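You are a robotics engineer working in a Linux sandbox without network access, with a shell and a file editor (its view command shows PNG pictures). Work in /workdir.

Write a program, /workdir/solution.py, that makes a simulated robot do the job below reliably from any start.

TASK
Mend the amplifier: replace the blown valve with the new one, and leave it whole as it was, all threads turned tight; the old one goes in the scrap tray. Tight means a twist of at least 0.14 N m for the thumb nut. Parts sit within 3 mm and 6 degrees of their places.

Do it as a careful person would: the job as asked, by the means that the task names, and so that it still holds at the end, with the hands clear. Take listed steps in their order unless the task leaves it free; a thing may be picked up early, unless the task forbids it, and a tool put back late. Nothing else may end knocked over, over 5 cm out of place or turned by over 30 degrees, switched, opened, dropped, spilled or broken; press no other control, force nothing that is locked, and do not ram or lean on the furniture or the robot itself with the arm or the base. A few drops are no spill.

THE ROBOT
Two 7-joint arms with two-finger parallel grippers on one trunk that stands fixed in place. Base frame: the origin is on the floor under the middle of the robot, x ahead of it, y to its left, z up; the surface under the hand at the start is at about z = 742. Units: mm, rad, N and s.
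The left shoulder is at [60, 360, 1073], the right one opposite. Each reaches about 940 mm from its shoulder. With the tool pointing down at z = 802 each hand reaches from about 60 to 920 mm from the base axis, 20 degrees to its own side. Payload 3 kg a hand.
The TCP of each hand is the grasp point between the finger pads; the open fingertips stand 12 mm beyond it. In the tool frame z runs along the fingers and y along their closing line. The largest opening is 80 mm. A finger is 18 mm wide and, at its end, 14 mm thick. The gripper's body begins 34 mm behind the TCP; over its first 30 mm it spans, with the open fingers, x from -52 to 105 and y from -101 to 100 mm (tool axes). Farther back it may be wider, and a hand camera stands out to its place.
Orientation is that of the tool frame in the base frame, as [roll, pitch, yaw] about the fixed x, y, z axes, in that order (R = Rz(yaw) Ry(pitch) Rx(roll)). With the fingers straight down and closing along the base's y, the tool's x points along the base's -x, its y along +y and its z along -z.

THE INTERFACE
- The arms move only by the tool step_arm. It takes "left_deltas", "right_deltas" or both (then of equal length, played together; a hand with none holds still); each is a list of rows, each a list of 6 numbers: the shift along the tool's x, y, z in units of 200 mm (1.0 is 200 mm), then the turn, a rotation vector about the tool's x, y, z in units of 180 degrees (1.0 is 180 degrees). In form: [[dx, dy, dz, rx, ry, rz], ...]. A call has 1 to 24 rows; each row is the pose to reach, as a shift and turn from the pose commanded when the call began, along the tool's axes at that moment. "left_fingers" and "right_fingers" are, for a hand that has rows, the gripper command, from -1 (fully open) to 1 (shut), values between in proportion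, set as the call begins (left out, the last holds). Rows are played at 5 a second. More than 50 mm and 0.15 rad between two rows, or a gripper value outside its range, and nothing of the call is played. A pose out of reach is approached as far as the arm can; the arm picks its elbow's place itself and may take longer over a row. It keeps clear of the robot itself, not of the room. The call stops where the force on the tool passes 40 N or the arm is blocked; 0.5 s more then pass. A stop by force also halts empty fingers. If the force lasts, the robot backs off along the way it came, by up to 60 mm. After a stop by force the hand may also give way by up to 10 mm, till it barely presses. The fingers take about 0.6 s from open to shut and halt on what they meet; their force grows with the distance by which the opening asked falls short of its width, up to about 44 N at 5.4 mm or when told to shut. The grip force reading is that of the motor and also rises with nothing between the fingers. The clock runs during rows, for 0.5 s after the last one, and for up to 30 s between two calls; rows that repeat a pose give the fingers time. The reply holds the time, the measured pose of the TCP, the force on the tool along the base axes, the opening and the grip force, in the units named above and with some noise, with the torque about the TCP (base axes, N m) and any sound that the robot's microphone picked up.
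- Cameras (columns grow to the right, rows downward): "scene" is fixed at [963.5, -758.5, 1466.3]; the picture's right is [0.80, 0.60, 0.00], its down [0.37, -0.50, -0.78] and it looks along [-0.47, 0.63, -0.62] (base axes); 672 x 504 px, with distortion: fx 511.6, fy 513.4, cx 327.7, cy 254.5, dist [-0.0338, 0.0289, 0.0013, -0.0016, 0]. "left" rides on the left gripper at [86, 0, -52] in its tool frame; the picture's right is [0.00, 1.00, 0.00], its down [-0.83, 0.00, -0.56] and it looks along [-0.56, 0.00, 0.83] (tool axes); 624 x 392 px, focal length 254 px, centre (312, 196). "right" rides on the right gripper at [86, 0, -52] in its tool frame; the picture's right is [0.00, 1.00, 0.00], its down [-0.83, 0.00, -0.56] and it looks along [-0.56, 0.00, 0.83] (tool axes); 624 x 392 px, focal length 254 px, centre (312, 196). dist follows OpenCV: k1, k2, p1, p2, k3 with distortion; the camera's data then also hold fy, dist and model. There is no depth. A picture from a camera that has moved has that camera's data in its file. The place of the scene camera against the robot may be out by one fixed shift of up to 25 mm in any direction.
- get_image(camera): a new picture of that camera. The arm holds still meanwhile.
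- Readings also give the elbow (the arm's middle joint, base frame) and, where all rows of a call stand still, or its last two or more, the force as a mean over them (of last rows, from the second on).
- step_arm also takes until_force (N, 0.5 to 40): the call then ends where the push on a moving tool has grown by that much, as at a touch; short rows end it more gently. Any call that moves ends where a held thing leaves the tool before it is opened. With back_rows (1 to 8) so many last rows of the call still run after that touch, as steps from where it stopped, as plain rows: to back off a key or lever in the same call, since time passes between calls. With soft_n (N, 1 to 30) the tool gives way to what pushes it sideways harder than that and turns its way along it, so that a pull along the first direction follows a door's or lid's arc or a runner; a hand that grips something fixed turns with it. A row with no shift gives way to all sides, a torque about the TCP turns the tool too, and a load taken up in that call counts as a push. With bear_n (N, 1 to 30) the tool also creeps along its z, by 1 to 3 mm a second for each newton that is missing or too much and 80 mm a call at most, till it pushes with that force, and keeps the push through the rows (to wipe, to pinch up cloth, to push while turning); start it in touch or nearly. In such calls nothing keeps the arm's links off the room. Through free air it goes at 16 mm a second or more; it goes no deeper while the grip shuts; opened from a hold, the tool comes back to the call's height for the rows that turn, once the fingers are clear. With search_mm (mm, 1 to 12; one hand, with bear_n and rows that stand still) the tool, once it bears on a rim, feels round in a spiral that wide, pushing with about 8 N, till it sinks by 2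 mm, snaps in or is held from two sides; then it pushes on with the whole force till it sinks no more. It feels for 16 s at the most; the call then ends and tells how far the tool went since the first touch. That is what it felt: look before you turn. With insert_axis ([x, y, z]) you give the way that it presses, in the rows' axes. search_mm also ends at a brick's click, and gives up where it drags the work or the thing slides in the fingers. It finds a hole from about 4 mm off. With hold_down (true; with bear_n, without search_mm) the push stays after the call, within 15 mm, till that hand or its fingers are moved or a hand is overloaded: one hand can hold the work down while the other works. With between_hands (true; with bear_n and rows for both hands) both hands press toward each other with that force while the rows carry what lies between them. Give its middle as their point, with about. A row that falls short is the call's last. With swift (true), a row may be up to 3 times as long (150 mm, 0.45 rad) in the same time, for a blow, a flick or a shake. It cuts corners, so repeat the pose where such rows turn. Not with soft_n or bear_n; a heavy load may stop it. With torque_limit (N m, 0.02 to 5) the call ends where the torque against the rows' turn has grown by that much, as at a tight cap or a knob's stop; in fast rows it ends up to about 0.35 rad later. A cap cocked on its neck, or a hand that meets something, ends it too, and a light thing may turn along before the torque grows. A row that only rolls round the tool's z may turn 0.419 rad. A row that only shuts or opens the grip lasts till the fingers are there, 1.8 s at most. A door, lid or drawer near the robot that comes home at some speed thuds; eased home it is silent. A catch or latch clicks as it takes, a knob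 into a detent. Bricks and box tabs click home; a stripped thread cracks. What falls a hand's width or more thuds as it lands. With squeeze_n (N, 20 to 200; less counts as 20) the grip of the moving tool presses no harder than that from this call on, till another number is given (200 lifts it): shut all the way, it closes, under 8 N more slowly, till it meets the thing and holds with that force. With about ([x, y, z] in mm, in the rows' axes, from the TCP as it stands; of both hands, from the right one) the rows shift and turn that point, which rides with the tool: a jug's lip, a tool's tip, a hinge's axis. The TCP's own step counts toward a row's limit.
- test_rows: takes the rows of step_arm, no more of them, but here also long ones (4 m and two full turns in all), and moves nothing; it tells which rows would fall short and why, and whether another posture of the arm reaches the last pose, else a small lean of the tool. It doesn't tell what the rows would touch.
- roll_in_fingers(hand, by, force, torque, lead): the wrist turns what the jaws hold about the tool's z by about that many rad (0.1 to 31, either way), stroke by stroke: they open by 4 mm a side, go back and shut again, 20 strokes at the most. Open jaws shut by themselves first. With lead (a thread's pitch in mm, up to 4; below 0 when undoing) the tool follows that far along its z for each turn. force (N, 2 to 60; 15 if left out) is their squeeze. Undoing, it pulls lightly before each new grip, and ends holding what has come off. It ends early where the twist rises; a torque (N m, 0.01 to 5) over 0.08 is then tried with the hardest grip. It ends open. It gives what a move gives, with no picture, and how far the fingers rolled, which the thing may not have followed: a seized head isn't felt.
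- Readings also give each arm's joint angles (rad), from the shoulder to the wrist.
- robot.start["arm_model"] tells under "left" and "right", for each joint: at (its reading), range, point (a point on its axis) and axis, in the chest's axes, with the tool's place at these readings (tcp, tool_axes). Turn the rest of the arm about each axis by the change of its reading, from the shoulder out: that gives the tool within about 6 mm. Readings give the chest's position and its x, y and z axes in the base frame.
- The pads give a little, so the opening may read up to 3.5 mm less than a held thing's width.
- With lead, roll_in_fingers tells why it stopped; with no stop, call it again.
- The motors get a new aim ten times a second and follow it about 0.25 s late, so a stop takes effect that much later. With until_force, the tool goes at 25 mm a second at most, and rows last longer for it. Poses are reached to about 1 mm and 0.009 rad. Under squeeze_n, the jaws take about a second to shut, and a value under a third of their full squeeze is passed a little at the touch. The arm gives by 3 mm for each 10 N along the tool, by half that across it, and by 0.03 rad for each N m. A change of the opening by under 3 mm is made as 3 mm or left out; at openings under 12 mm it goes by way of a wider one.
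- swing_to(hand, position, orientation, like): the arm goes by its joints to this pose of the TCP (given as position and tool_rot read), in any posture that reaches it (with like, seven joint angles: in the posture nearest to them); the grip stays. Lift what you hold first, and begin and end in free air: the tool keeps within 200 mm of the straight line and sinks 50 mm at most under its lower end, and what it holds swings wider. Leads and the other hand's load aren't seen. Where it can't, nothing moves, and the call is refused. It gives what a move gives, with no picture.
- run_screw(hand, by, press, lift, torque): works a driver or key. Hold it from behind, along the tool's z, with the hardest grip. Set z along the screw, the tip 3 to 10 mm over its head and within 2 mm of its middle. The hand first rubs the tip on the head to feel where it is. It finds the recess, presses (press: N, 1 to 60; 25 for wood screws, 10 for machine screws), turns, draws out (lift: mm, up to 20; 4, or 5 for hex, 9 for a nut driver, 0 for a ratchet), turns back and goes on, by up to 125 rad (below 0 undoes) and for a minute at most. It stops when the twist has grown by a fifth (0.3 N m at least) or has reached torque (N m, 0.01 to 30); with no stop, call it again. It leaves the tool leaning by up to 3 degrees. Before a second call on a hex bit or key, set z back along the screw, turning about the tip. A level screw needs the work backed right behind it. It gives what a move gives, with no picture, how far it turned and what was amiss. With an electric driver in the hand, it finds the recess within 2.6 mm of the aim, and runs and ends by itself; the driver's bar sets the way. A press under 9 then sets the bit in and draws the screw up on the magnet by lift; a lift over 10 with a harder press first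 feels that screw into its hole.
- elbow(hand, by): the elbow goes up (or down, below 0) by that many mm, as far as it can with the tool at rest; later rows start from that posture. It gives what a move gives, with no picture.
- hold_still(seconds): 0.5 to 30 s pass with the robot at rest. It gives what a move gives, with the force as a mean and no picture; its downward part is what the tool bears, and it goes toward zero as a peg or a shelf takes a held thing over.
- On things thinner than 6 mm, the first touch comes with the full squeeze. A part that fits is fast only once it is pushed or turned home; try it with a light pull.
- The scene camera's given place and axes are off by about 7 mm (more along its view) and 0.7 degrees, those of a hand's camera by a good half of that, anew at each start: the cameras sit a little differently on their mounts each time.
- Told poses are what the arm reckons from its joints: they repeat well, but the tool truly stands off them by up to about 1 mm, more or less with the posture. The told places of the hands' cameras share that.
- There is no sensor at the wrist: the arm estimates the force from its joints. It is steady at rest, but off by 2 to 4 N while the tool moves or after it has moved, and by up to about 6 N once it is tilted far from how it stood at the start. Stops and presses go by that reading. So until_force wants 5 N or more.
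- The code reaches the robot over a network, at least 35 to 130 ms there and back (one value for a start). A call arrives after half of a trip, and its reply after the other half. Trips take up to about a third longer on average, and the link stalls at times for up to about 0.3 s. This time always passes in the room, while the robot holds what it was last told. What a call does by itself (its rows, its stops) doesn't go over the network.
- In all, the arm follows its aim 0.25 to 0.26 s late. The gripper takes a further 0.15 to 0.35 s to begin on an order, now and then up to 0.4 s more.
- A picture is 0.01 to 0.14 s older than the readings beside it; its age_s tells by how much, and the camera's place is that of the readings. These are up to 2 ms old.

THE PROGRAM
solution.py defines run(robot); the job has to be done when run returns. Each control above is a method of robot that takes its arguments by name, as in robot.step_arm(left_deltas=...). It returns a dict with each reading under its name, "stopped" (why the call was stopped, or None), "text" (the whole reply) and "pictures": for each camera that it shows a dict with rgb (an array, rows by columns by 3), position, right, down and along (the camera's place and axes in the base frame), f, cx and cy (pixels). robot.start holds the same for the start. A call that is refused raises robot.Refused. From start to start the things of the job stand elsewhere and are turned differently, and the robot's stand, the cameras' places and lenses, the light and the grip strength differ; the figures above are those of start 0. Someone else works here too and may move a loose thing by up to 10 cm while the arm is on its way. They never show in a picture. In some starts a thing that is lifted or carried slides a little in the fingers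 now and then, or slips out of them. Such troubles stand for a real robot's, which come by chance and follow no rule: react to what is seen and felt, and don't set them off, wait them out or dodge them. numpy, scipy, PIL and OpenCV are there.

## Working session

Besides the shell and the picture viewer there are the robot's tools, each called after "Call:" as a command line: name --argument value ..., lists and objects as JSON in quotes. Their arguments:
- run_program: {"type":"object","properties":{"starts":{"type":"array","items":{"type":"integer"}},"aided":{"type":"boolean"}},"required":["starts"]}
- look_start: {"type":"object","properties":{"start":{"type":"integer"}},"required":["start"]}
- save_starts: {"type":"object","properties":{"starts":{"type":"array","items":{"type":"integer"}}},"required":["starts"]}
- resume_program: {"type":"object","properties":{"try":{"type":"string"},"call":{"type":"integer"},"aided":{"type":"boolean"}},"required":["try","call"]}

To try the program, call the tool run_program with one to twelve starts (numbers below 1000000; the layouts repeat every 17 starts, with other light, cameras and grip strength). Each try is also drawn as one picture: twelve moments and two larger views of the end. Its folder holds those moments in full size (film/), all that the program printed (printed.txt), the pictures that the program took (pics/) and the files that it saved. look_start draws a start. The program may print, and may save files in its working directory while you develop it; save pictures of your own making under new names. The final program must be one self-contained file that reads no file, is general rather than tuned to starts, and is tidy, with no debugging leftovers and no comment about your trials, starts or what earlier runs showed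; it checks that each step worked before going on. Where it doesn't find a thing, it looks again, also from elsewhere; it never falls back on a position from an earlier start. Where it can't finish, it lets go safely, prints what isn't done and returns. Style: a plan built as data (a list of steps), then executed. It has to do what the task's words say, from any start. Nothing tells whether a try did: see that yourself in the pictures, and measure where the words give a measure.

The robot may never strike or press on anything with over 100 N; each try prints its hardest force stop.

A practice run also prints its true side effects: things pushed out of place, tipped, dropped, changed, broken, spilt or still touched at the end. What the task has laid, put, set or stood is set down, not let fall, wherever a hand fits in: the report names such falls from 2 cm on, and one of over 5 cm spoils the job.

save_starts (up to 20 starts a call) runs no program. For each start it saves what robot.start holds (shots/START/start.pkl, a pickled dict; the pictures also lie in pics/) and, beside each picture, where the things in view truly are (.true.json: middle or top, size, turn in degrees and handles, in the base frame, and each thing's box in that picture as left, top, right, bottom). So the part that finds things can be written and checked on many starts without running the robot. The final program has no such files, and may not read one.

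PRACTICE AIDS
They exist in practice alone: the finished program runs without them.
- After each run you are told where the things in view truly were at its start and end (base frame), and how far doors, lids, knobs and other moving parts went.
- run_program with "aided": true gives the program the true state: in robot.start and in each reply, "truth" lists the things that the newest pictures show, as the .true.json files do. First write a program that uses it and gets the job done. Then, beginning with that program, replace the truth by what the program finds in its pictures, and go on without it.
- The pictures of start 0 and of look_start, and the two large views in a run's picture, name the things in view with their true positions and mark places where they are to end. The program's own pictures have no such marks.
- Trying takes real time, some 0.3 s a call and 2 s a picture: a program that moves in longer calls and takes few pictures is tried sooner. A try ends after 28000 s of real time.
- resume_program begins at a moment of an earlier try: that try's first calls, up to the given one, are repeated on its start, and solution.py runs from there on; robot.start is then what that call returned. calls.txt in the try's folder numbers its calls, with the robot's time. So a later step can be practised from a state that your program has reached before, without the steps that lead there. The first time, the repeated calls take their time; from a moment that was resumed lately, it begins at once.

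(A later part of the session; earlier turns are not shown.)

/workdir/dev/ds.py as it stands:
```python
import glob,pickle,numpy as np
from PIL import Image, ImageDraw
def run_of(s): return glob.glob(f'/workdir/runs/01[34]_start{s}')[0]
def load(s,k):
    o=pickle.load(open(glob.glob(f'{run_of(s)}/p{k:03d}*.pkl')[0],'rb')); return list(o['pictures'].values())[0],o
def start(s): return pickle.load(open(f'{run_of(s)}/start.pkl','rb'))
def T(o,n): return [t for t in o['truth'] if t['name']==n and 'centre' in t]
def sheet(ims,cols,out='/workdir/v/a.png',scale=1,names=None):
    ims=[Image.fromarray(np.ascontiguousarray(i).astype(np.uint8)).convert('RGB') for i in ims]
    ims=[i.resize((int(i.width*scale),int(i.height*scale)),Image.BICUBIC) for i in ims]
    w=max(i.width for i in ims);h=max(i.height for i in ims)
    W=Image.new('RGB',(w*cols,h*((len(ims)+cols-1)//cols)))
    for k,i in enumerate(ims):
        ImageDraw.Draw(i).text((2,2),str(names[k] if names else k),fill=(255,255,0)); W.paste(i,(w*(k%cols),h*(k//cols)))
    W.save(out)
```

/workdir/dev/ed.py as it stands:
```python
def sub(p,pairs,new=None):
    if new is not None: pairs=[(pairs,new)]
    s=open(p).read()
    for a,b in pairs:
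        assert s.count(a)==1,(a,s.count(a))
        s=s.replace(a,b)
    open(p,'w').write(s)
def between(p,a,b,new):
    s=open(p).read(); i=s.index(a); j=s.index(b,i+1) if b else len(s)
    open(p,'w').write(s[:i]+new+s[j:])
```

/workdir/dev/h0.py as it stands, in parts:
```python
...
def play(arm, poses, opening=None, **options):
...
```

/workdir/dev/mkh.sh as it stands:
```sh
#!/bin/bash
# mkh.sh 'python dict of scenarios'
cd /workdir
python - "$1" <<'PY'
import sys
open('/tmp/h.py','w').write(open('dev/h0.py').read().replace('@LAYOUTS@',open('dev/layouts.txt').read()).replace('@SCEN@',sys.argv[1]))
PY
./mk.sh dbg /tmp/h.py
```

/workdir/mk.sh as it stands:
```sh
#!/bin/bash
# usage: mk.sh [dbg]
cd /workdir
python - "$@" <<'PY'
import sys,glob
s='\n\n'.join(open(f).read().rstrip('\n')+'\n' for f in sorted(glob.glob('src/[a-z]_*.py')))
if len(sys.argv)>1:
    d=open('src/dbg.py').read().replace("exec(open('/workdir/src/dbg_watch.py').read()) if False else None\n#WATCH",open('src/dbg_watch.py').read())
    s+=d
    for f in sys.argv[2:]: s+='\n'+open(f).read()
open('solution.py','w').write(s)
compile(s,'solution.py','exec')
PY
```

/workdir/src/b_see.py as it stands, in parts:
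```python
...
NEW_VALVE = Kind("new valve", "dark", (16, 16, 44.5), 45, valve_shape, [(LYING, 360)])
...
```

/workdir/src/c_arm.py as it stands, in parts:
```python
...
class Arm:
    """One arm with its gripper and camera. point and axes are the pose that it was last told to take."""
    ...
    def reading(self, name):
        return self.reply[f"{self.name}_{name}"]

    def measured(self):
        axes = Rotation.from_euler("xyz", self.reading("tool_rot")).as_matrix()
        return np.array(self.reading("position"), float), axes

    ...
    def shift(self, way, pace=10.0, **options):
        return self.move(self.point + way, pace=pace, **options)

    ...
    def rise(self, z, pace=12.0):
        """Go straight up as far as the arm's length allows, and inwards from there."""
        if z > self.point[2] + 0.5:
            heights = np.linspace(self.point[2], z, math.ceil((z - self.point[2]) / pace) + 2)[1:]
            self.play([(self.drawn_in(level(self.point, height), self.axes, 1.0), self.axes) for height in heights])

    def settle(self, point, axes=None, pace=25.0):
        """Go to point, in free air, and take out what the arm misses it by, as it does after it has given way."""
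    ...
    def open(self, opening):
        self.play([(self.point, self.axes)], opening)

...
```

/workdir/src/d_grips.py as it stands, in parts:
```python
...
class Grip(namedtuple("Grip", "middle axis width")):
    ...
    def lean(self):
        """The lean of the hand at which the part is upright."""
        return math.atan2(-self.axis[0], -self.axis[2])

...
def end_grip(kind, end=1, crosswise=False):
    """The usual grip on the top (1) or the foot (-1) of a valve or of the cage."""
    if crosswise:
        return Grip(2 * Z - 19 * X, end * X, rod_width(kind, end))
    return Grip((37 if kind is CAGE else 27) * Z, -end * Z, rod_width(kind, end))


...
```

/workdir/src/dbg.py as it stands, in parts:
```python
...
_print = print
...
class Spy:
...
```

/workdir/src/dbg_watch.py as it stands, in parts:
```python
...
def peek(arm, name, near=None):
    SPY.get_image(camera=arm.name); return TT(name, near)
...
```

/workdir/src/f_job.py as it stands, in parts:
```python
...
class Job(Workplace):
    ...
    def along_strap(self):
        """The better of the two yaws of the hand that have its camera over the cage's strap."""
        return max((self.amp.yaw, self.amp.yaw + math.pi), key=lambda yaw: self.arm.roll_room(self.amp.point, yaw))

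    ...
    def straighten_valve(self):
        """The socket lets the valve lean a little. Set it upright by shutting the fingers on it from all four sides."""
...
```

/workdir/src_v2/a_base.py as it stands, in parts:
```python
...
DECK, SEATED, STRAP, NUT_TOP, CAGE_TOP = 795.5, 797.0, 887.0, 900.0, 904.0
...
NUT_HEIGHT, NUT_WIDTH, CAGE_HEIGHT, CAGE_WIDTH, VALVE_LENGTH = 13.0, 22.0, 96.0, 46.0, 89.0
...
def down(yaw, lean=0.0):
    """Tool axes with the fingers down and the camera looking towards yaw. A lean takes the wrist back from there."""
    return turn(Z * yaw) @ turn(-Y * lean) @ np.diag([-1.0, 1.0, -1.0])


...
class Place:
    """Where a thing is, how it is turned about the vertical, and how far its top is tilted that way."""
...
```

Call:
resume_program --try "029_start10" --call 430 --aided true

```text
start 10: the program ran to its end; ended at 744 s after 71 calls; force stops 0; side effects: none; picture: runs/030_start10/film.png
truly, at the start (base frame, mm): valve amplifier middle [740.0, 276.0, 817.0], turned -67.0 degrees; valve cage middle [766.0, 231.0, 856.0], turned -67.0 degrees; new valve middle [398.0, -292.0, 765.0], turned 57.0 degrees; thumb nut middle [742.0, 288.0, 893.0], turned -67.0 degrees; thumb nut middle [790.0, 174.0, 893.0], turned -67.0 degrees; blown valve middle [766.0, 231.0, 842.0], turned -67.0 degrees; scrap tray top [359.0, -142.0, 754.0], turned -136.0 degrees; scrap tray middle [359.0, -142.0, 762.0], turned -136.0 degrees; polish bottle middle [370.0, 120.0, 792.0], turned -90.0 degrees; pick tin middle [378.0, 195.0, 770.0], turned -90.0 degrees; plywood job board middle [428.0, -168.0, 754.0], turned -87.0 degrees; tailpiece middle [457.0, 355.0, 747.0], turned -90.0 degrees; fret oil bottle middle [301.0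, 120.0, 783.0], turned -90.0 degrees; orange duster middle [520.0, 182.0, 762.0], its own corners [[569.0, 214.0, 741.0], [595.0, 142.0, 743.0], [475.0, 212.0, 771.0], [455.0, 255.0, 741.0]], 20% lying open; wax jar middle [301.0, 195.0, 765.0], turned -90.0 degrees; bridge middle [335.0, 360.0, 746.0], turned -90.0 degrees
truly, at the end (base frame, mm): valve amplifier middle [739.0, 276.0, 817.0], turned -68.0 degrees; valve cage middle [585.0, 289.0, 788.0], turned -38.0 degrees; new valve middle [764.0, 229.0, 842.0], turned -68.0 degrees; thumb nut middle [621.0, 137.0, 746.0], turned -98.0 degrees; thumb nut middle [630.0, 46.0, 748.0], turned -105.0 degrees; blown valve middle [358.0, -135.0, 769.0], turned 128.0 degrees; scrap tray top [359.0, -142.0, 754.0], turned -136.0 degrees; orange duster middle [520.0, 182.0, 762.0], its own corners [[569.0, 214.0, 741.0], [595.0, 142.0, 743.0], [475.0, 212.0, 771.0], [455.0, 255.0, 741.0]], 20% lying open; finger guard middle [566.0, 428.0, 755.0], turned -90.0 degrees; guard rest middle [567.0, 430.0, 747.0], turned -90.0 degrees; tailpiece middle [457.0, 355.0, 747.0], turned -90.0 degrees; maple caddy middle [435.0, -558.0, 753.0], turned -90.0 degrees; pickup ring middle [447.0, 421.0, 744.0], turned -90.0 degrees; pick tin middle [378.0, 195.0, 770.0], turned -90.0 degrees; leaflet middle [799.0, -180.0, 873.0], turned -90.0 degrees; polish bottle middle [370.0, 120.0, 792.0], turned -90.0 degrees
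.7] F[-0.9, -1.3, 0.9] w38.7/0.1 -68
shut [([765.0, 230.0, 842.0], -67.0, 0)] l [766.  228.8 868. ] d[-0.5 -0.5 -0.5] F[-0.8, -1.3, 1.1] w28.4/25.5 -68
open [([765.0, 230.0, 841.0], -67.0, 0)] l [766.  228.7 867.9] d[-0.5 -0.6 -0.6] F[-0.9, -1.3, 1.4] w44.4/0.1 -68
moved [([765.0, 230.0, 841.0], -67.0, 0)] l [766.  229.3 867.5] d[-0.5  0.  -1. ] F[-0.2, 0.4, -0.3] w44.4/0.2 22
settled [([765.0, 230.0, 841.0], -67.0, 0)] l [766.2 229.2 869. ] d[-0.3 -0.1  0.5] F[0.0, -0.1, -0.5] w44.4/0.1 22
shut [([766.0, 230.0, 842.0], -68.0, 0)] l [766.3 229.3 869.1] d[-0.2  0.   0.6] F[-2.4, 1.6, 0.2] w28.5/25.2 22
open [([766.0, 230.0, 842.0], -68.0, 0)] l [766.3 229.2 869.1] d[-0.2 -0.1  0.6] F[-0.1, -0.1, -0.5] w43.5/0.0 22
moved [([766.0, 230.0, 842.0], -68.0, 0)] l [766.5 229.4 869. ] d[0.  0.1 0.5] F[0.1, -0.2, -0.1] w43.5/0.0 -68
settled [([766.0, 230.0, 842.0], -68.0, 0)] l [766.6 229.2 869.2] d[0. 0. 0.] F[0.1, -0.4, 0.0] w43.5/0.1 -68
shut [([766.0, 230.0, 842.0], -68.0, 0)] l [766.5 229.2 869.2] d[-0.1  0.   0. ] F[0.1, -0.3, 0.0] w28.5/25.6 -68
open [([766.0, 230.0, 842.0], -68.0, 0)] l [766.5 229.2 869.2] d[-0.1  0.   0. ] F[0.0, -0.4, 0.0] w43.5/0.1 -68
moved [([766.0, 230.0, 842.0], -68.0, 0)] l [765.8 229.  868.4] d[-0.7 -0.3 -0.1] F[0.8, -1.2, 0.1] w43.5/0.0 22
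settled [([766.0, 230.0, 842.0], -68.0, 0)] l [766.5 228.9 868.3] d[ 0.  -0.4 -0.2] F[0.5, -1.3, 0.3] w43.5/0.1 22
shut [([766.0, 230.0, 842.0], -68.0, 0)] l [766.5 229.3 868.5] d[0. 0. 0.] F[0.5, -1.6, 0.3] w28.6/25.2 22
open [([766.0, 230.0, 842.0], -68.0, 0)] l [766.5 229.3 868.5] d[0. 0. 0.] F[0.4, -1.5, 0.1] w43.6/0.1 22
moved [([766.0, 230.0, 842.0], -68.0, 0)] l [766.5 229.3 868.5] d[0. 0. 0.] F[0.9, 0.3, 0.0] w43.6/0.0 -68
settled [([766.0, 230.0, 842.0], -68.0, 0)] l [766.6 229.5 868.4] d[0. 0. 0.] F[0.4, 0.2, 0.3] w43.6/0.0 -68
shut [([766.0, 230.0, 842.0], -68.0, 1)] l [766.5 229.9 868.4] d[-0.1  0.4  0. ] F[0.2, 0.3, 0.7] w28.5/25.7 -68
open [([764.0, 230.0, 842.0], -68.0, 3)] l [766.5 229.9 868.5] d[-0.1  0.4  0.1] F[0.3, 0.3, 0.9] w43.5/0.1 -68
moved [([764.0, 230.0, 842.0], -68.0, 3)] l [766.4 229.5 868.6] d[-0.1  0.2  0.1] F[-0.4, 0.0, 0.4] w43.5/0.0 22
settled [([764.0, 230.0, 842.0], -68.0, 3)] l [766.4 229.4 868.4] d[0. 0. 0.] F[-0.6, -0.1, 0.6] w43.5/0.0 22
shut [([764.0, 229.0, 842.0], -68.0, 3)] l [766.5 229.4 868.4] d[0.1 0.  0. ] F[-0.4, 0.0, 0.6] w28.4/25.2 22
open [([764.0, 229.0, 842.0], -68.0, 3)] l [766.4 229.4 868.3] d[ 0.   0.  -0.1] F[-0.5, -0.1, 0.6] w44.4/0.0 22
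```

```bash
cd /workdir; cat > dev/x5.py <<'E'
def run(robot):
    global SPY
    SPY = Spy(robot)
    arm = Arm.__new__(Arm); arm.robot, arm.name, arm.side, arm.held = SPY, 'left', 1, None
    arm.reply = SPY.hold_still(seconds=0.5); arm.point, arm.axes = arm.measured()
    arm.shoulder = np.array([60., 360, 1073]); arm.roll_range = (-2.85, 2.85)
    amp = Place([766.5, 229.3, 0], math.radians(-67.6))
    def show(tag):
        c, y, t = peek(arm, 'new valve')[0]; _print(f'{tag} {c[0] - 766:.0f},{c[1] - 230:.0f},{c[2]:.0f} t{t} y{y:.0f} w{arm.reading("grip_width")}', end=' | ')
    point = amp(Z * 868.5)
    for k in range(8):
        yaw = amp.yaw + math.pi / 2 * (k % 2); arm.settle(point, down(yaw))
        side = 1 if k % 4 < 2 else -1
        arm.shift(arm.axes[:, 1] * side * 12, 2.0); arm.settle(point); show('pushed')
        for yaw in [amp.yaw, amp.yaw + math.pi / 2]:
            arm.settle(point, down(yaw))
            arm.play([(arm.point, arm.axes)] * 3, 29.5 if k < 4 else 30.5); show('in')
            arm.open(44); show('open')
        _print()
E
./mk.sh dbg dev/x5.py
```

```text
(no output)
```

Call:
resume_program --try "029_start10" --call 430 --aided true

```text
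start 10: the program ran to its end; ended at 922 s after 252 calls; force stops 0; side effects: none; picture: runs/031_start10/film.png
truly, at the start (base frame, mm): valve amplifier middle [740.0, 276.0, 817.0], turned -67.0 degrees; valve cage middle [766.0, 231.0, 856.0], turned -67.0 degrees; new valve middle [398.0, -292.0, 765.0], turned 57.0 degrees; thumb nut middle [742.0, 288.0, 893.0], turned -67.0 degrees; thumb nut middle [790.0, 174.0, 893.0], turned -67.0 degrees; blown valve middle [766.0, 231.0, 842.0], turned -67.0 degrees; scrap tray top [359.0, -142.0, 754.0], turned -136.0 degrees; scrap tray middle [359.0, -142.0, 762.0], turned -136.0 degrees; polish bottle middle [370.0, 120.0, 792.0], turned -90.0 degrees; pick tin middle [378.0, 195.0, 770.0], turned -90.0 degrees; plywood job board middle [428.0, -168.0, 754.0], turned -87.0 degrees; tailpiece middle [457.0, 355.0, 747.0], turned -90.0 degrees; fret oil bottle middle [301.0, 120.0, 783.0], turned -90.0 degrees; orange duster middle [520.0, 182.0, 762.0], its own corners [[569.0, 214.0, 741.0], [595.0, 142.0, 743.0], [475.0, 212.0, 771.0], [455.0, 255.0, 741.0]], 20% lying open; wax jar middle [301.0, 195.0, 765.0], turned -90.0 degrees; bridge middle [335.0, 360.0, 746.0], turned -90.0 degrees
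truly, at the end (base frame, mm): valve amplifier middle [739.0, 276.0, 817.0], turned -68.0 degrees; valve cage middle [585.0, 289.0, 788.0], turned -38.0 degrees; new valve middle [766.0, 230.0, 842.0], turned -69.0 degrees; thumb nut middle [621.0, 137.0, 746.0], turned -98.0 degrees; thumb nut middle [630.0, 46.0, 748.0], turned -105.0 degrees; blown valve middle [358.0, -135.0, 769.0], turned 128.0 degrees; scrap tray top [359.0, -142.0, 754.0], turned -136.0 degrees; orange duster middle [520.0, 182.0, 762.0], its own corners [[569.0, 214.0, 741.0], [595.0, 142.0, 743.0], [475.0, 212.0, 771.0], [455.0, 255.0, 741.0]], 20% lying open; finger guard middle [566.0, 428.0, 755.0], turned -90.0 degrees; guard rest middle [567.0, 430.0, 747.0], turned -90.0 degrees; tailpiece middle [457.0, 355.0, 747.0], turned -90.0 degrees; maple caddy middle [435.0, -558.0, 753.0], turned -90.0 degrees; pickup ring middle [447.0, 421.0, 744.0], turned -90.0 degrees; pick tin middle [378.0, 195.0, 770.0], turned -90.0 degrees; leaflet middle [799.0, -180.0, 873.0], turned -90.0 degrees; polish bottle middle [370.0, 120.0, 792.0], turned -90.0 degrees
pushed 2,1,843 t3 y-68 w38.7 | in 0,0,843 t1 y-68 w29.3 | open 3,1,843 t6 y-68 w44.3 | in 3,1,843 t6 y-68 w30.3 | open 3,1,843 t6 y-68 w44.3 | 
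pushed 2,2,843 t5 y-66 w44.3 | in 0,1,843 t1 y-65 w30.4 | open 0,1,843 t1 y-65 w44.4 | in 0,1,843 t1 y-65 w30.4 | open 0,1,843 t1 y-65 w44.4 | 
pushed -3,-1,843 t4 y-65 w44.4 | in 0,0,843 t0 y-65 w29.5 | open 0,0,843 t0 y-65 w44.5 | in 0,0,843 t0 y-65 w30.5 | open 0,0,843 t0 y-65 w44.5 | 
pushed 0,0,843 t1 y-69 w44.5 | in 0,0,843 t1 y-69 w30.6 | open 0,0,843 t1 y-69 w43.6 | in 0,0,843 t1 y-69 w29.8 | open 0,0,843 t1 y-69 w43.8 | 
pushed 2,1,843 t5 y-70 w43.8 | in 0,1,843 t2 y-70 w30.9 | open 0,1,843 t2 y-70 w43.9 | in 0,1,843 t2 y-70 w30.9 | open 0,1,843 t2 y-70 w43.9 | 
pushed 0,1,843 t2 y-67 w43.9 | in 0,1,843 t1 y-67 w30.9 | open 0,1,843 t1 y-67 w43.9 | in 0,1,843 t1 y-67 w30.9 | open 0,1,843 t1 y-67 w43.9 | 
pushed -3,-1,843 t4 y-66 w43.9 | in 0,0,843 t1 y-66 w30.0 | open 0,0,843 t1 y-66 w44.0 | in 0,0,843 t1 y-66 w30.0 | open 0,0,843 t1 y-66 w44.0 | 
pushed 0,0,842 t1 y-69 w44.0 | in 0,0,842 t1 y-69 w30.1 | open 0,0,842 t1 y-69 w44.1 | in 0,0,842 t1 y-69 w30.1 | open 0,0,842 t1 y-69 w44.1 |
```

```bash
cd /workdir; python - <<'E'
import sys; sys.path.insert(0,'dev')
from ed import *
between('src/f_job.py','    def straighten_valve','    def fit_valve','''    def straighten_valve(self):
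        """The socket lets the valve lean. Nudge it upright from four sides, without a grip that could drag it along."""
        arm, grip = self.arm, end_grip(NEW_VALVE)
        point = self.amp(Z * (SEATED + VALVE_LENGTH / 2 + grip.middle[2]))
        arm.open(grip.width + 16)
        for yaw in (self.along_strap(), self.amp.yaw + math.pi / 2):
            arm.settle(point, down(yaw))
            arm.open(grip.width + 1.5)
            arm.open(grip.width + 16)
        arm.rise(point[2] + 40)

''')
E
for s in 3 6 7 9; do echo == $s; sed -n '/DROP/,$p' runs/029_start$s/log.txt | grep -vE "follow|find_tray|scrap tray" | head -14 | cut -c1-250; done
```

```text
== 3
    [229] DROP ('drop', 'cage', 1, 180, 10) l [721.4 156.3 999.4] d[-0.7  1.2 -0.6] F[0.1, 0.0, 1.2] w45.6/24.9
      [230] heard: thud
   !! Trouble the cage slipped out of the left hand | check_hold:760 < play:1962 < move:778 < travel:826 < set_down:1277 < put_aside:1289 < park_cage:1581
      l [ 665.   215.4 1030. ] d[-1.  -0.6  0. ] F[-0.6, 1.3, 0.4] w0.0/0.4 [-0.021, 0.269, 0.278, 1.834, -0.084, 1.052, -0.991]
      r [ 381.  -470.5 1099.7] d[ 1.  -0.5 -0.3] F[1.8, 3.1, 1.9] w80.1/0.1 [-0.143, -0.695, -0.164, 2.628, -0.112, 1.204, -0.229]
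Trouble while I tried to put the cage aside: the cage slipped out of the left hand.
6 put the cage aside (call 237, pic 17, t 378.2) q2 0.278 -0.164
    [250 p21] sightings: cage ((<[ 660.6 -133.2  790. ] 166.0>, 0.67), (<[581.5 218.6 763. ] 328.0 t90>, 0.60), (<[668.9 368.7 788. ] 76.0>, 0.59))
    [250 p21] sightings: cage ((<[1093.1  -18.9  788. ] 86.0>, 0.67), (<[1092.3  -19.1  788. ] 86.0>, 0.65), (<[1093.4   44.1  763. ] 288.0 t90>, 0.63))
    [265 p24] fit_loose: cage (<[613.1 -72.4 765. ] 244.0 t90>, 0.41) floor 742.0 truth [([616.0, 208.0, 793.0], -131.0, 159)]
    [265 p24] examine: cage guess <[ 660.6 -133.2  790. ] 166.0> -> None
    [281 p27] fit_loose: cage (<[617.1 404.8 763. ] 0.0 t90>, 0.49) floor 740.0 truth [([616.0, 208.0, 793.0], -131.0, 159)]
    [281 p27] examine: cage guess <[619.2 386.6 788. ] 4.0> -> None
    [297 p30] fit_loose: cage (<[1096.1    6.1  763. ] 270.0 t90>, 0.62) floor 740.0 truth [([616.0, 208.0, 793.0], -131.0, 159)]
== 6
    [251] DROP ('drop', 'blown valve', 1, 20, 9) l [773.5 160.1 890.3] d[-0.1 -1.  -0. ] F[-0.7, 0.2, 2.3] w28.5/26.9
   !! Trouble the blown valve slipped out of the left hand | check_hold:760 < play:1962 < rise:801 < take_valve:1615 < <lambda>:1644 < fetch:1231 < scrap_valve:1644
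      l [773.  160.8 928.4] d[-0.6 -0.3 -0.1] F[-0.1, 0.1, 2.2] w0.0/16.6 [0.188, 0.757, 0.117, 1.314, -0.091, 1.079, 0.447]
      r [ 379.6 -470.7 1100. ] d[-0.4 -0.7  0. ] F[-0.7, -1.5, 0.2] w80.0/0.0 [-0.051, -0.714, -0.243, 2.63, -0.173, 1.215, -0.173]
    [288 p24] fit_loose: blown valve (<[773.6 161.1 841.5] 0.0>, 0.00) floor 795.5 truth [([711.0, 137.0, 811.0], -63.0, 94)]
    [288 p24] examine: blown valve guess <[773.6 161.1   0. ] -82.7> -> None
    [298 p27] sightings: blown valve ((<[743.5  95.1 811.5] 328.0 t90>, 0.71), (<[806.1 117.6 811.5] 328.0 t90>, 0.62), (<[806.5 117.6 811.5] 328.0 t90>, 0.62))
    [298 p27] sightings: blown valve ((<[379.5 264.6 756. ] 348.0 t90>, 0.81), (<[281.3 188.8 756. ] 74.0 t90>, 0.74), (<[735.1 129.4 811.5] 256.0 t90>, 0.70))
    [298 p27] sightings: blown valve ((<[804.4  82.9 811.5] 202.0 t90>, 0.74), (<[743.3 120.6 811.5] 198.0 t90>, 0.68), (<[800.8 212.4 811.5] 44.0 t90>, 0.65))
    [312 p30] fit_loose: blown valve (<[383.  265.7 756. ] 194.0 t90>, 0.40) floor 740.0 truth [([711.0, 137.0, 811.0], -63.0, 94)]
    [312 p30] examine: blown valve guess <[379.5 264.6 756. ] 348.0 t90> -> None
    [328 p33] fit_loose: blown valve (<[832.  119.  811.5] 280.0 t90>, 0.51) floor 795.5 truth [([711.0, 137.0, 811.0], -63.0, 94)]
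    [328 p33] examine: blown valve guess <[804.4  82.9 811.5] 202.0 t90> -> None
      [336] ELBOW left [-171.0, 194.9, 1235.0] [-0.333, -1.087, 1.37, 2.998, 1.292, 1.121, -0.836] [279.5, 195.8, 880.5]
== 7
    [255] DROP ('drop', 'blown valve', 1, 55, 9) r [ 732.  -146.2  913.1] d[-0.6 -0.9 -0.4] F[1.3, 0.2, 1.5] w28.2/28.9
   !! Trouble the blown valve slipped out of the right hand | check_hold:760 < play:1962 < move:778 < take_valve:1616 < <lambda>:1644 < fetch:1231 < scrap_valve:1644
      l [ 380.9  469.1 1100.3] d[ 0.9 -0.9  0.3] F[0.7, 1.3, -0.5] w80.1/0.0 [0.093, -0.737, -0.361, 2.621, -0.253, 1.234, -0.093]
      r [ 687.  -131.5  958.4] d[-0.2 -0.2 -0.1] F[0.4, -0.1, 1.8] w0.0/28.9 [0.246, 0.475, 0.119, 1.707, -0.065, 0.965, 0.684]
    [288 p24] sightings: blown valve ((<[687.6 186.2 756. ] 212.0 t90>, 0.82), (<[ 777.3 -244.7  811.5] -2.0 t90>, 0.64), (<[ 777.2 -244.7  811.5] -2.0 t90>, 0.64))
    [288 p24] sightings: blown valve ((<[ 277.5 -215.9  756. ] 108.0 t90>, 0.74), (<[1077.6   28.3  756. ] 264.0 t90>, 0.68), (<[ 733.1 -178.4  811.5] 328.0 t90>, 0.67))
    [288 p24] sightings: blown valve ((<[ 747.7 -155.7  811.5] 90.0 t90>, 0.74), (<[ 747.7 -155.9  811.5] 90.0 t90>, 0.74), (<[ 251.8 -201.6  756. ] 228.0 t90>, 0.71))
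    [302 p27] fit_loose: blown valve (<[ 743.7 -195.8  811.5] 260.0 t90>, 0.52) floor 795.5 truth [([733.0, -146.0, 840.0], -107.0, 0)]
    [302 p27] examine: blown valve guess <[ 721.1 -228.2  811.5] 336.0 t90> -> None
    [316 p30] fit_loose: blown valve (<[683.8 175.7 756. ] 194.0 t90>, 0.41) floor 740.0 truth [([733.0, -146.0, 840.0], -107.0, 0)]
    [316 p30] examine: blown valve guess <[687.6 186.2 756. ] 212.0 t90> -> None
      [319] SWING left [-0.171, -0.696, -0.138, 2.63, -0.098, 1.204, -0.246] [380.1, 470.3, 1100.1]
      [321] ELBOW right [-157.1, -203.0, 1259.0] [-0.325, -1.007, 1.318, 3.028, 1.248, 1.04, 0.419] [281.1, -210.5, 879.9]
      [332] SWING right [-0.169, -0.698, -0.141, 2.634, -0.098, 1.201, -0.241] [380.2, -469.6, 1099.4]
== 9
    [256] DROP ('drop', 'blown valve', 1, 130, 9) r [ 700.4 -119.5  928.6] d[-0.7 -0.   0.1] F[-0.1, -2.1, -1.4] w28.5/27.7
      [257] heard: thud
   !! Trouble the blown valve slipped out of the right hand | check_hold:760 < play:1962 < move:778 < take_valve:1616 < <lambda>:1644 < fetch:1231 < scrap_valve:1644
      l [ 381.2  470.1 1100.1] d[1.2 0.1 0.1] F[0.2, 0.4, -1.3] w80.2/0.0 [-0.058, -0.705, -0.236, 2.625, -0.164, 1.213, -0.18]
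      r [ 700.8 -118.9  958.8] d[-0.3  0.6  0.3] F[0.3, -1.1, -0.6] w0.0/16.5 [0.105, 0.545, 0.305, 1.62, -0.187, 1.007, 0.278]
    [289 p24] sightings: blown valve ((<[ 776.  -183.5  811.5] 2.0 t90>, 0.73), (<[387.4 156.6 756. ] 2.0 t90>, 0.72), (<[667.4  -2.7 811.5] 82.0 t90>, 0.72))
    [289 p24] sightings: blown valve ((<[ 326.5 -163.2  756. ] 90.0 t90>, 0.68), (<[1124.7  106.   756. ] 270.0 t90>, 0.67), (<[ 288.5 -274.1  756. ] 110.0 t90>, 0.66))
    [289 p24] sightings: blown valve ((<[ 281.8 -267.2  756. ] 286.0 t90>, 0.68), (<[ 434.  -155.2  756. ] 6.0 t90>, 0.68), (<[ 841.2 -184.8  811.5] 18.0 t90>, 0.66))
    [304 p27] fit_loose: blown valve (<[395.3 133.7 756. ] 222.0 t90>, 0.44) floor 740.0 truth [([621.0, -105.0, 756.0], -91.0, 92)]
    [304 p27] examine: blown valve guess <[387.4 156.6 756. ] 2.0 t90> -> None
    [320 p30] fit_loose: blown valve (<[693.3  48.4 756. ] 96.0 t90>, 0.39) floor 740.0 truth [([621.0, -105.0, 756.0], -91.0, 92)]
    [320 p30] examine: blown valve guess <[667.4  -2.7 811.5] 82.0 t90> -> None
      [322] ELBOW right [62.0, -531.1, 1350.9] [-1.857, 0.737, 2.491, 2.822, -0.503, 1.004, 1.625] [318.2, -157.3, 999.7]
      [328] SWING right [-0.173, -0.693, -0.136, 2.627, -0.096, 1.208, -0.244] [380.2, -469.9, 1100.0]
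```

```bash
cd /workdir/dev; python L.py 3 1 29:3:19 29:3:20 29:3:21 29:6:22 29:6:25 29:6:27 29:7:22 29:7:23 29:7:24 29:9:22 29:9:23 29:9:24
```

```text
(no output)
```

View /workdir/v/a.png

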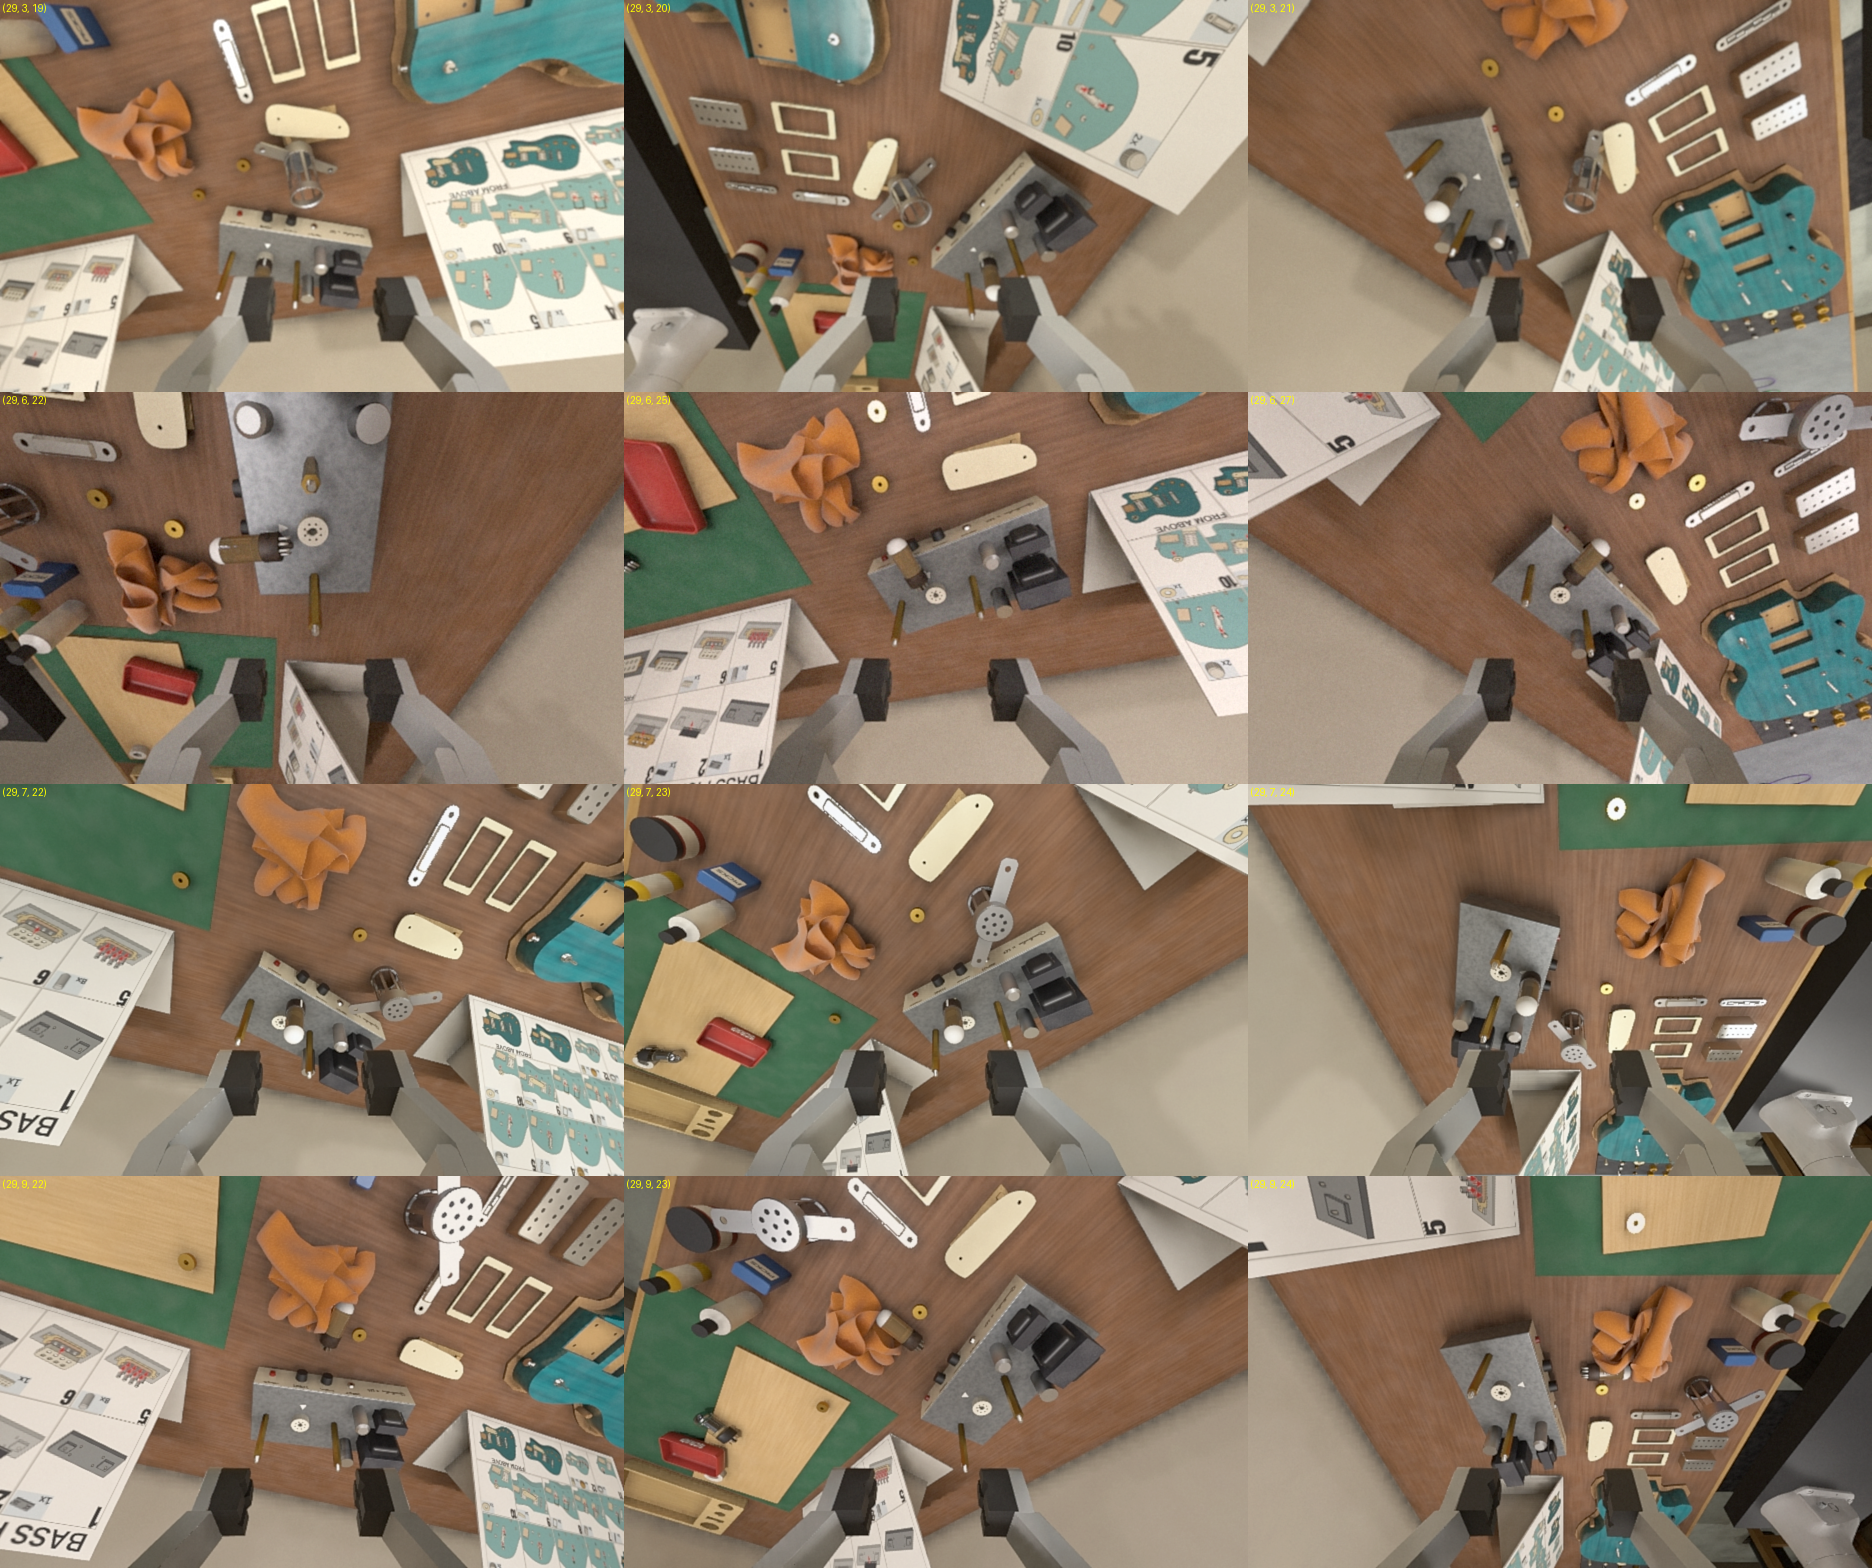

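```bash
cd /workdir; for d in runs/019_start{0,8,14,15} runs/022_start11 runs/023_start3 runs/025_start11 runs/026_start{11,14,3,8} runs/027_start108; do echo "== $d"; grep -B3 -A2 -E "!!.*(slip|left the)" $d/log.txt | grep -vE "follow|^ +r \[ *3[78]|^ +l \[ *3[78]" | cut -c1-170 | head -8; done
```

```text
== runs/019_start0
== runs/019_start8
== runs/019_start14
== runs/019_start15
== runs/022_start11
3 put the far thumb nut aside (call 115, pic 11, t 172.9)
    [117 p11] parking: <[567.  18. 740.] -23.3>
      [119] STOP stopped in row 5 (right hand): the held thing left the tool; the commanded pose is now the measured one
   !! Trouble the thumb nut slipped out of the right hand | check_hold:708 < play:698 < move:726 < travel:772 < set_down:1212 < put_aside:1224 < park_nut:1424
      r [566.7  17.6 787.6] d[0. 0. 0.] F[0.9, -0.6, -1.7] w3.1/0.1 [0.576, 0.677, 0.065, 1.878, -0.075, 0.586, 1.091]
== runs/023_start3
    [112 p11] parking: <[612. 144. 740.] -21.4>
      [113] heard: thud
      [113] STOP stopped in row 11 (left hand): the held thing left the tool; the commanded pose is now the measured one
   !! Trouble the thumb nut slipped out of the left hand | check_hold:708 < play:698 < move:726 < travel:770 < set_down:1212 < put_aside:1224 < park_nut:1424
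      l [613.4 144.3 925.1] d[0. 0. 0.] F[0.3, -0.8, -0.5] w9.5/0.1 [0.168, 0.323, 0.211, 2.047, -0.099, 0.777, 0.08]
== runs/025_start11
    [1262] grasp right new valve at [ 585.9 -402.3  760.4] yaw -6 z-axis [  -4.    0. -100.] middle [-19.   0.   2.] lean 90 w 32.0 cost (9.54)
    [1275 p114] take: r [ 586.  -402.6  760.5] d[ 1.  -0.1  0.2] F[1.5, -0.2, 0.1] w30.4/28.5
      [1276] STOP stopped in row 6 (right hand): the held thing left the tool; the commanded pose is now the measured one
   !! Trouble the new valve slipped out of the right hand | check_hold:719 < play:709 < rise:760 < pick:1164 < take_valve:1558 < <lambda>:1657 < fetch:1182
      r [ 585.6 -402.3  785.5] d[0. 0. 0.] F[1.7, 1.0, -0.2] w21.3/0.0 [-0.04, 0.48, -0.037, 2.255, 0.054, 0.447, -0.009]
== runs/026_start11
3 put the far thumb nut aside (call 110, pic 11, t 167.8) q2 0.209 0.396
      [112] heard: thud
      [112] STOP stopped in row 4 (right hand): the held thing left the tool; the commanded pose is now the measured one
   !! Trouble the thumb nut slipped out of the right hand | check_hold:757 < play:747 < move:775 < park_nut:1474 < wrapped:1859
      r [630.2   3.5 925.1] d[0. 0. 0.] F[1.3, 1.1, -0.7] w10.1/0.0 [0.162, 0.597, 0.476, 1.677, -0.326, 0.944, -1.018]
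--
5 put the near thumb nut aside (call 240, pic 22, t 385.4) q2 0.204 0.597
      [242] heard: thud
== runs/026_start14
    [698] grasp right thumb nut at [540.9 -35.7 755.5] yaw -240 z-axis [   0.    0. -100.] middle [0. 0. 9.] lean -0 w 22.0 cost (2.10)
    [712 p44] take: r [540.7 -35.6 756.5] d[-1.  -0.9  1.1] F[2.3, -1.9, 0.4] w20.8/21.1
      [714] STOP stopped in row 6 (right hand): the held thing left the tool; the commanded pose is now the measured one
   !! Trouble the thumb nut slipped out of the right hand | check_hold:757 < play:747 < rise:798 < travel:814 < start_nut:1486 < wrapped:1859
      r [541.  -35.9 925.9] d[0. 0. 0.] F[1.3, -1.0, -0.2] w14.9/0.1 [0.794, 0.288, -0.206, 2.098, 0.086, 0.763, -1.564]
== runs/026_start3
    [544] grasp left thumb nut at [640.5   8.1 755.5] yaw 15 z-axis [   0.    0. -100.] middle [0. 0. 9.] lean -0 w 22.0 cost (2.12)
    [557 p42] take: l [640.7   8.4 755.2] d[-0.5 -0.8  0.1] F[1.1, 2.0, 2.2] w21.2/23.2
      [559] STOP stopped in row 5 (left hand): the held thing left the tool; the commanded pose is now the measured one
   !! Trouble the thumb nut slipped out of the left hand | check_hold:757 < play:747 < rise:798 < travel:814 < start_nut:1486 < wrapped:1859
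      l [640.8   8.5 881.9] d[0. 0. 0.] F[-0.6, 2.3, 1.1] w15.5/0.0 [0.473, 0.618, 0.082, 1.684, -0.063, 0.845, 0.841]
== runs/026_start8
    [368] grasp right new valve at [ 504.6 -320.7  768.4] yaw -226 z-axis [   3.   -3. -100.] middle [-19.   0.   2.] lean 90 w 32.0 cost (2.03)
    [379 p27] take: r [ 504.4 -320.6  768.9] d[ 0.4 -0.3  0.1] F[-1.8, -0.9, 2.9] w30.4/27.8
      [381] STOP stopped in row 1 (right hand): the held thing left the tool; the commanded pose is now the measured one
   !! Trouble the new valve slipped out of the right hand | check_hold:757 < play:747 < rise:798 < travel:814 < come_to_meeting:1292 < hand_over:1306 < bring_to:1320
      r [ 504.  -320.6  805.6] d[0. 0. 0.] F[-2.6, 0.1, -0.3] w23.2/0.0 [0.255, 0.276, -0.147, 2.581, 0.017, 0.262, -2.239]
== runs/027_start108
3 put the far thumb nut aside (call 114, pic 11, t 185.5) q2 -0.037 -0.267
      [116] heard: thud
      [116] STOP stopped in row 4 (left hand): the held thing left the tool; the commanded pose is now the measured one
   !! Trouble the thumb nut slipped out of the left hand | check_hold:760 < play:750 < move:778 < park_nut:1490 < wrapped:1917
      l [699.3  89.  923.4] d[0. 0. 0.] F[1.5, 1.8, 1.9] w0.3/0.1 [0.403, 0.599, -0.003, 1.595, 0.005, 0.948, 1.361]
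```

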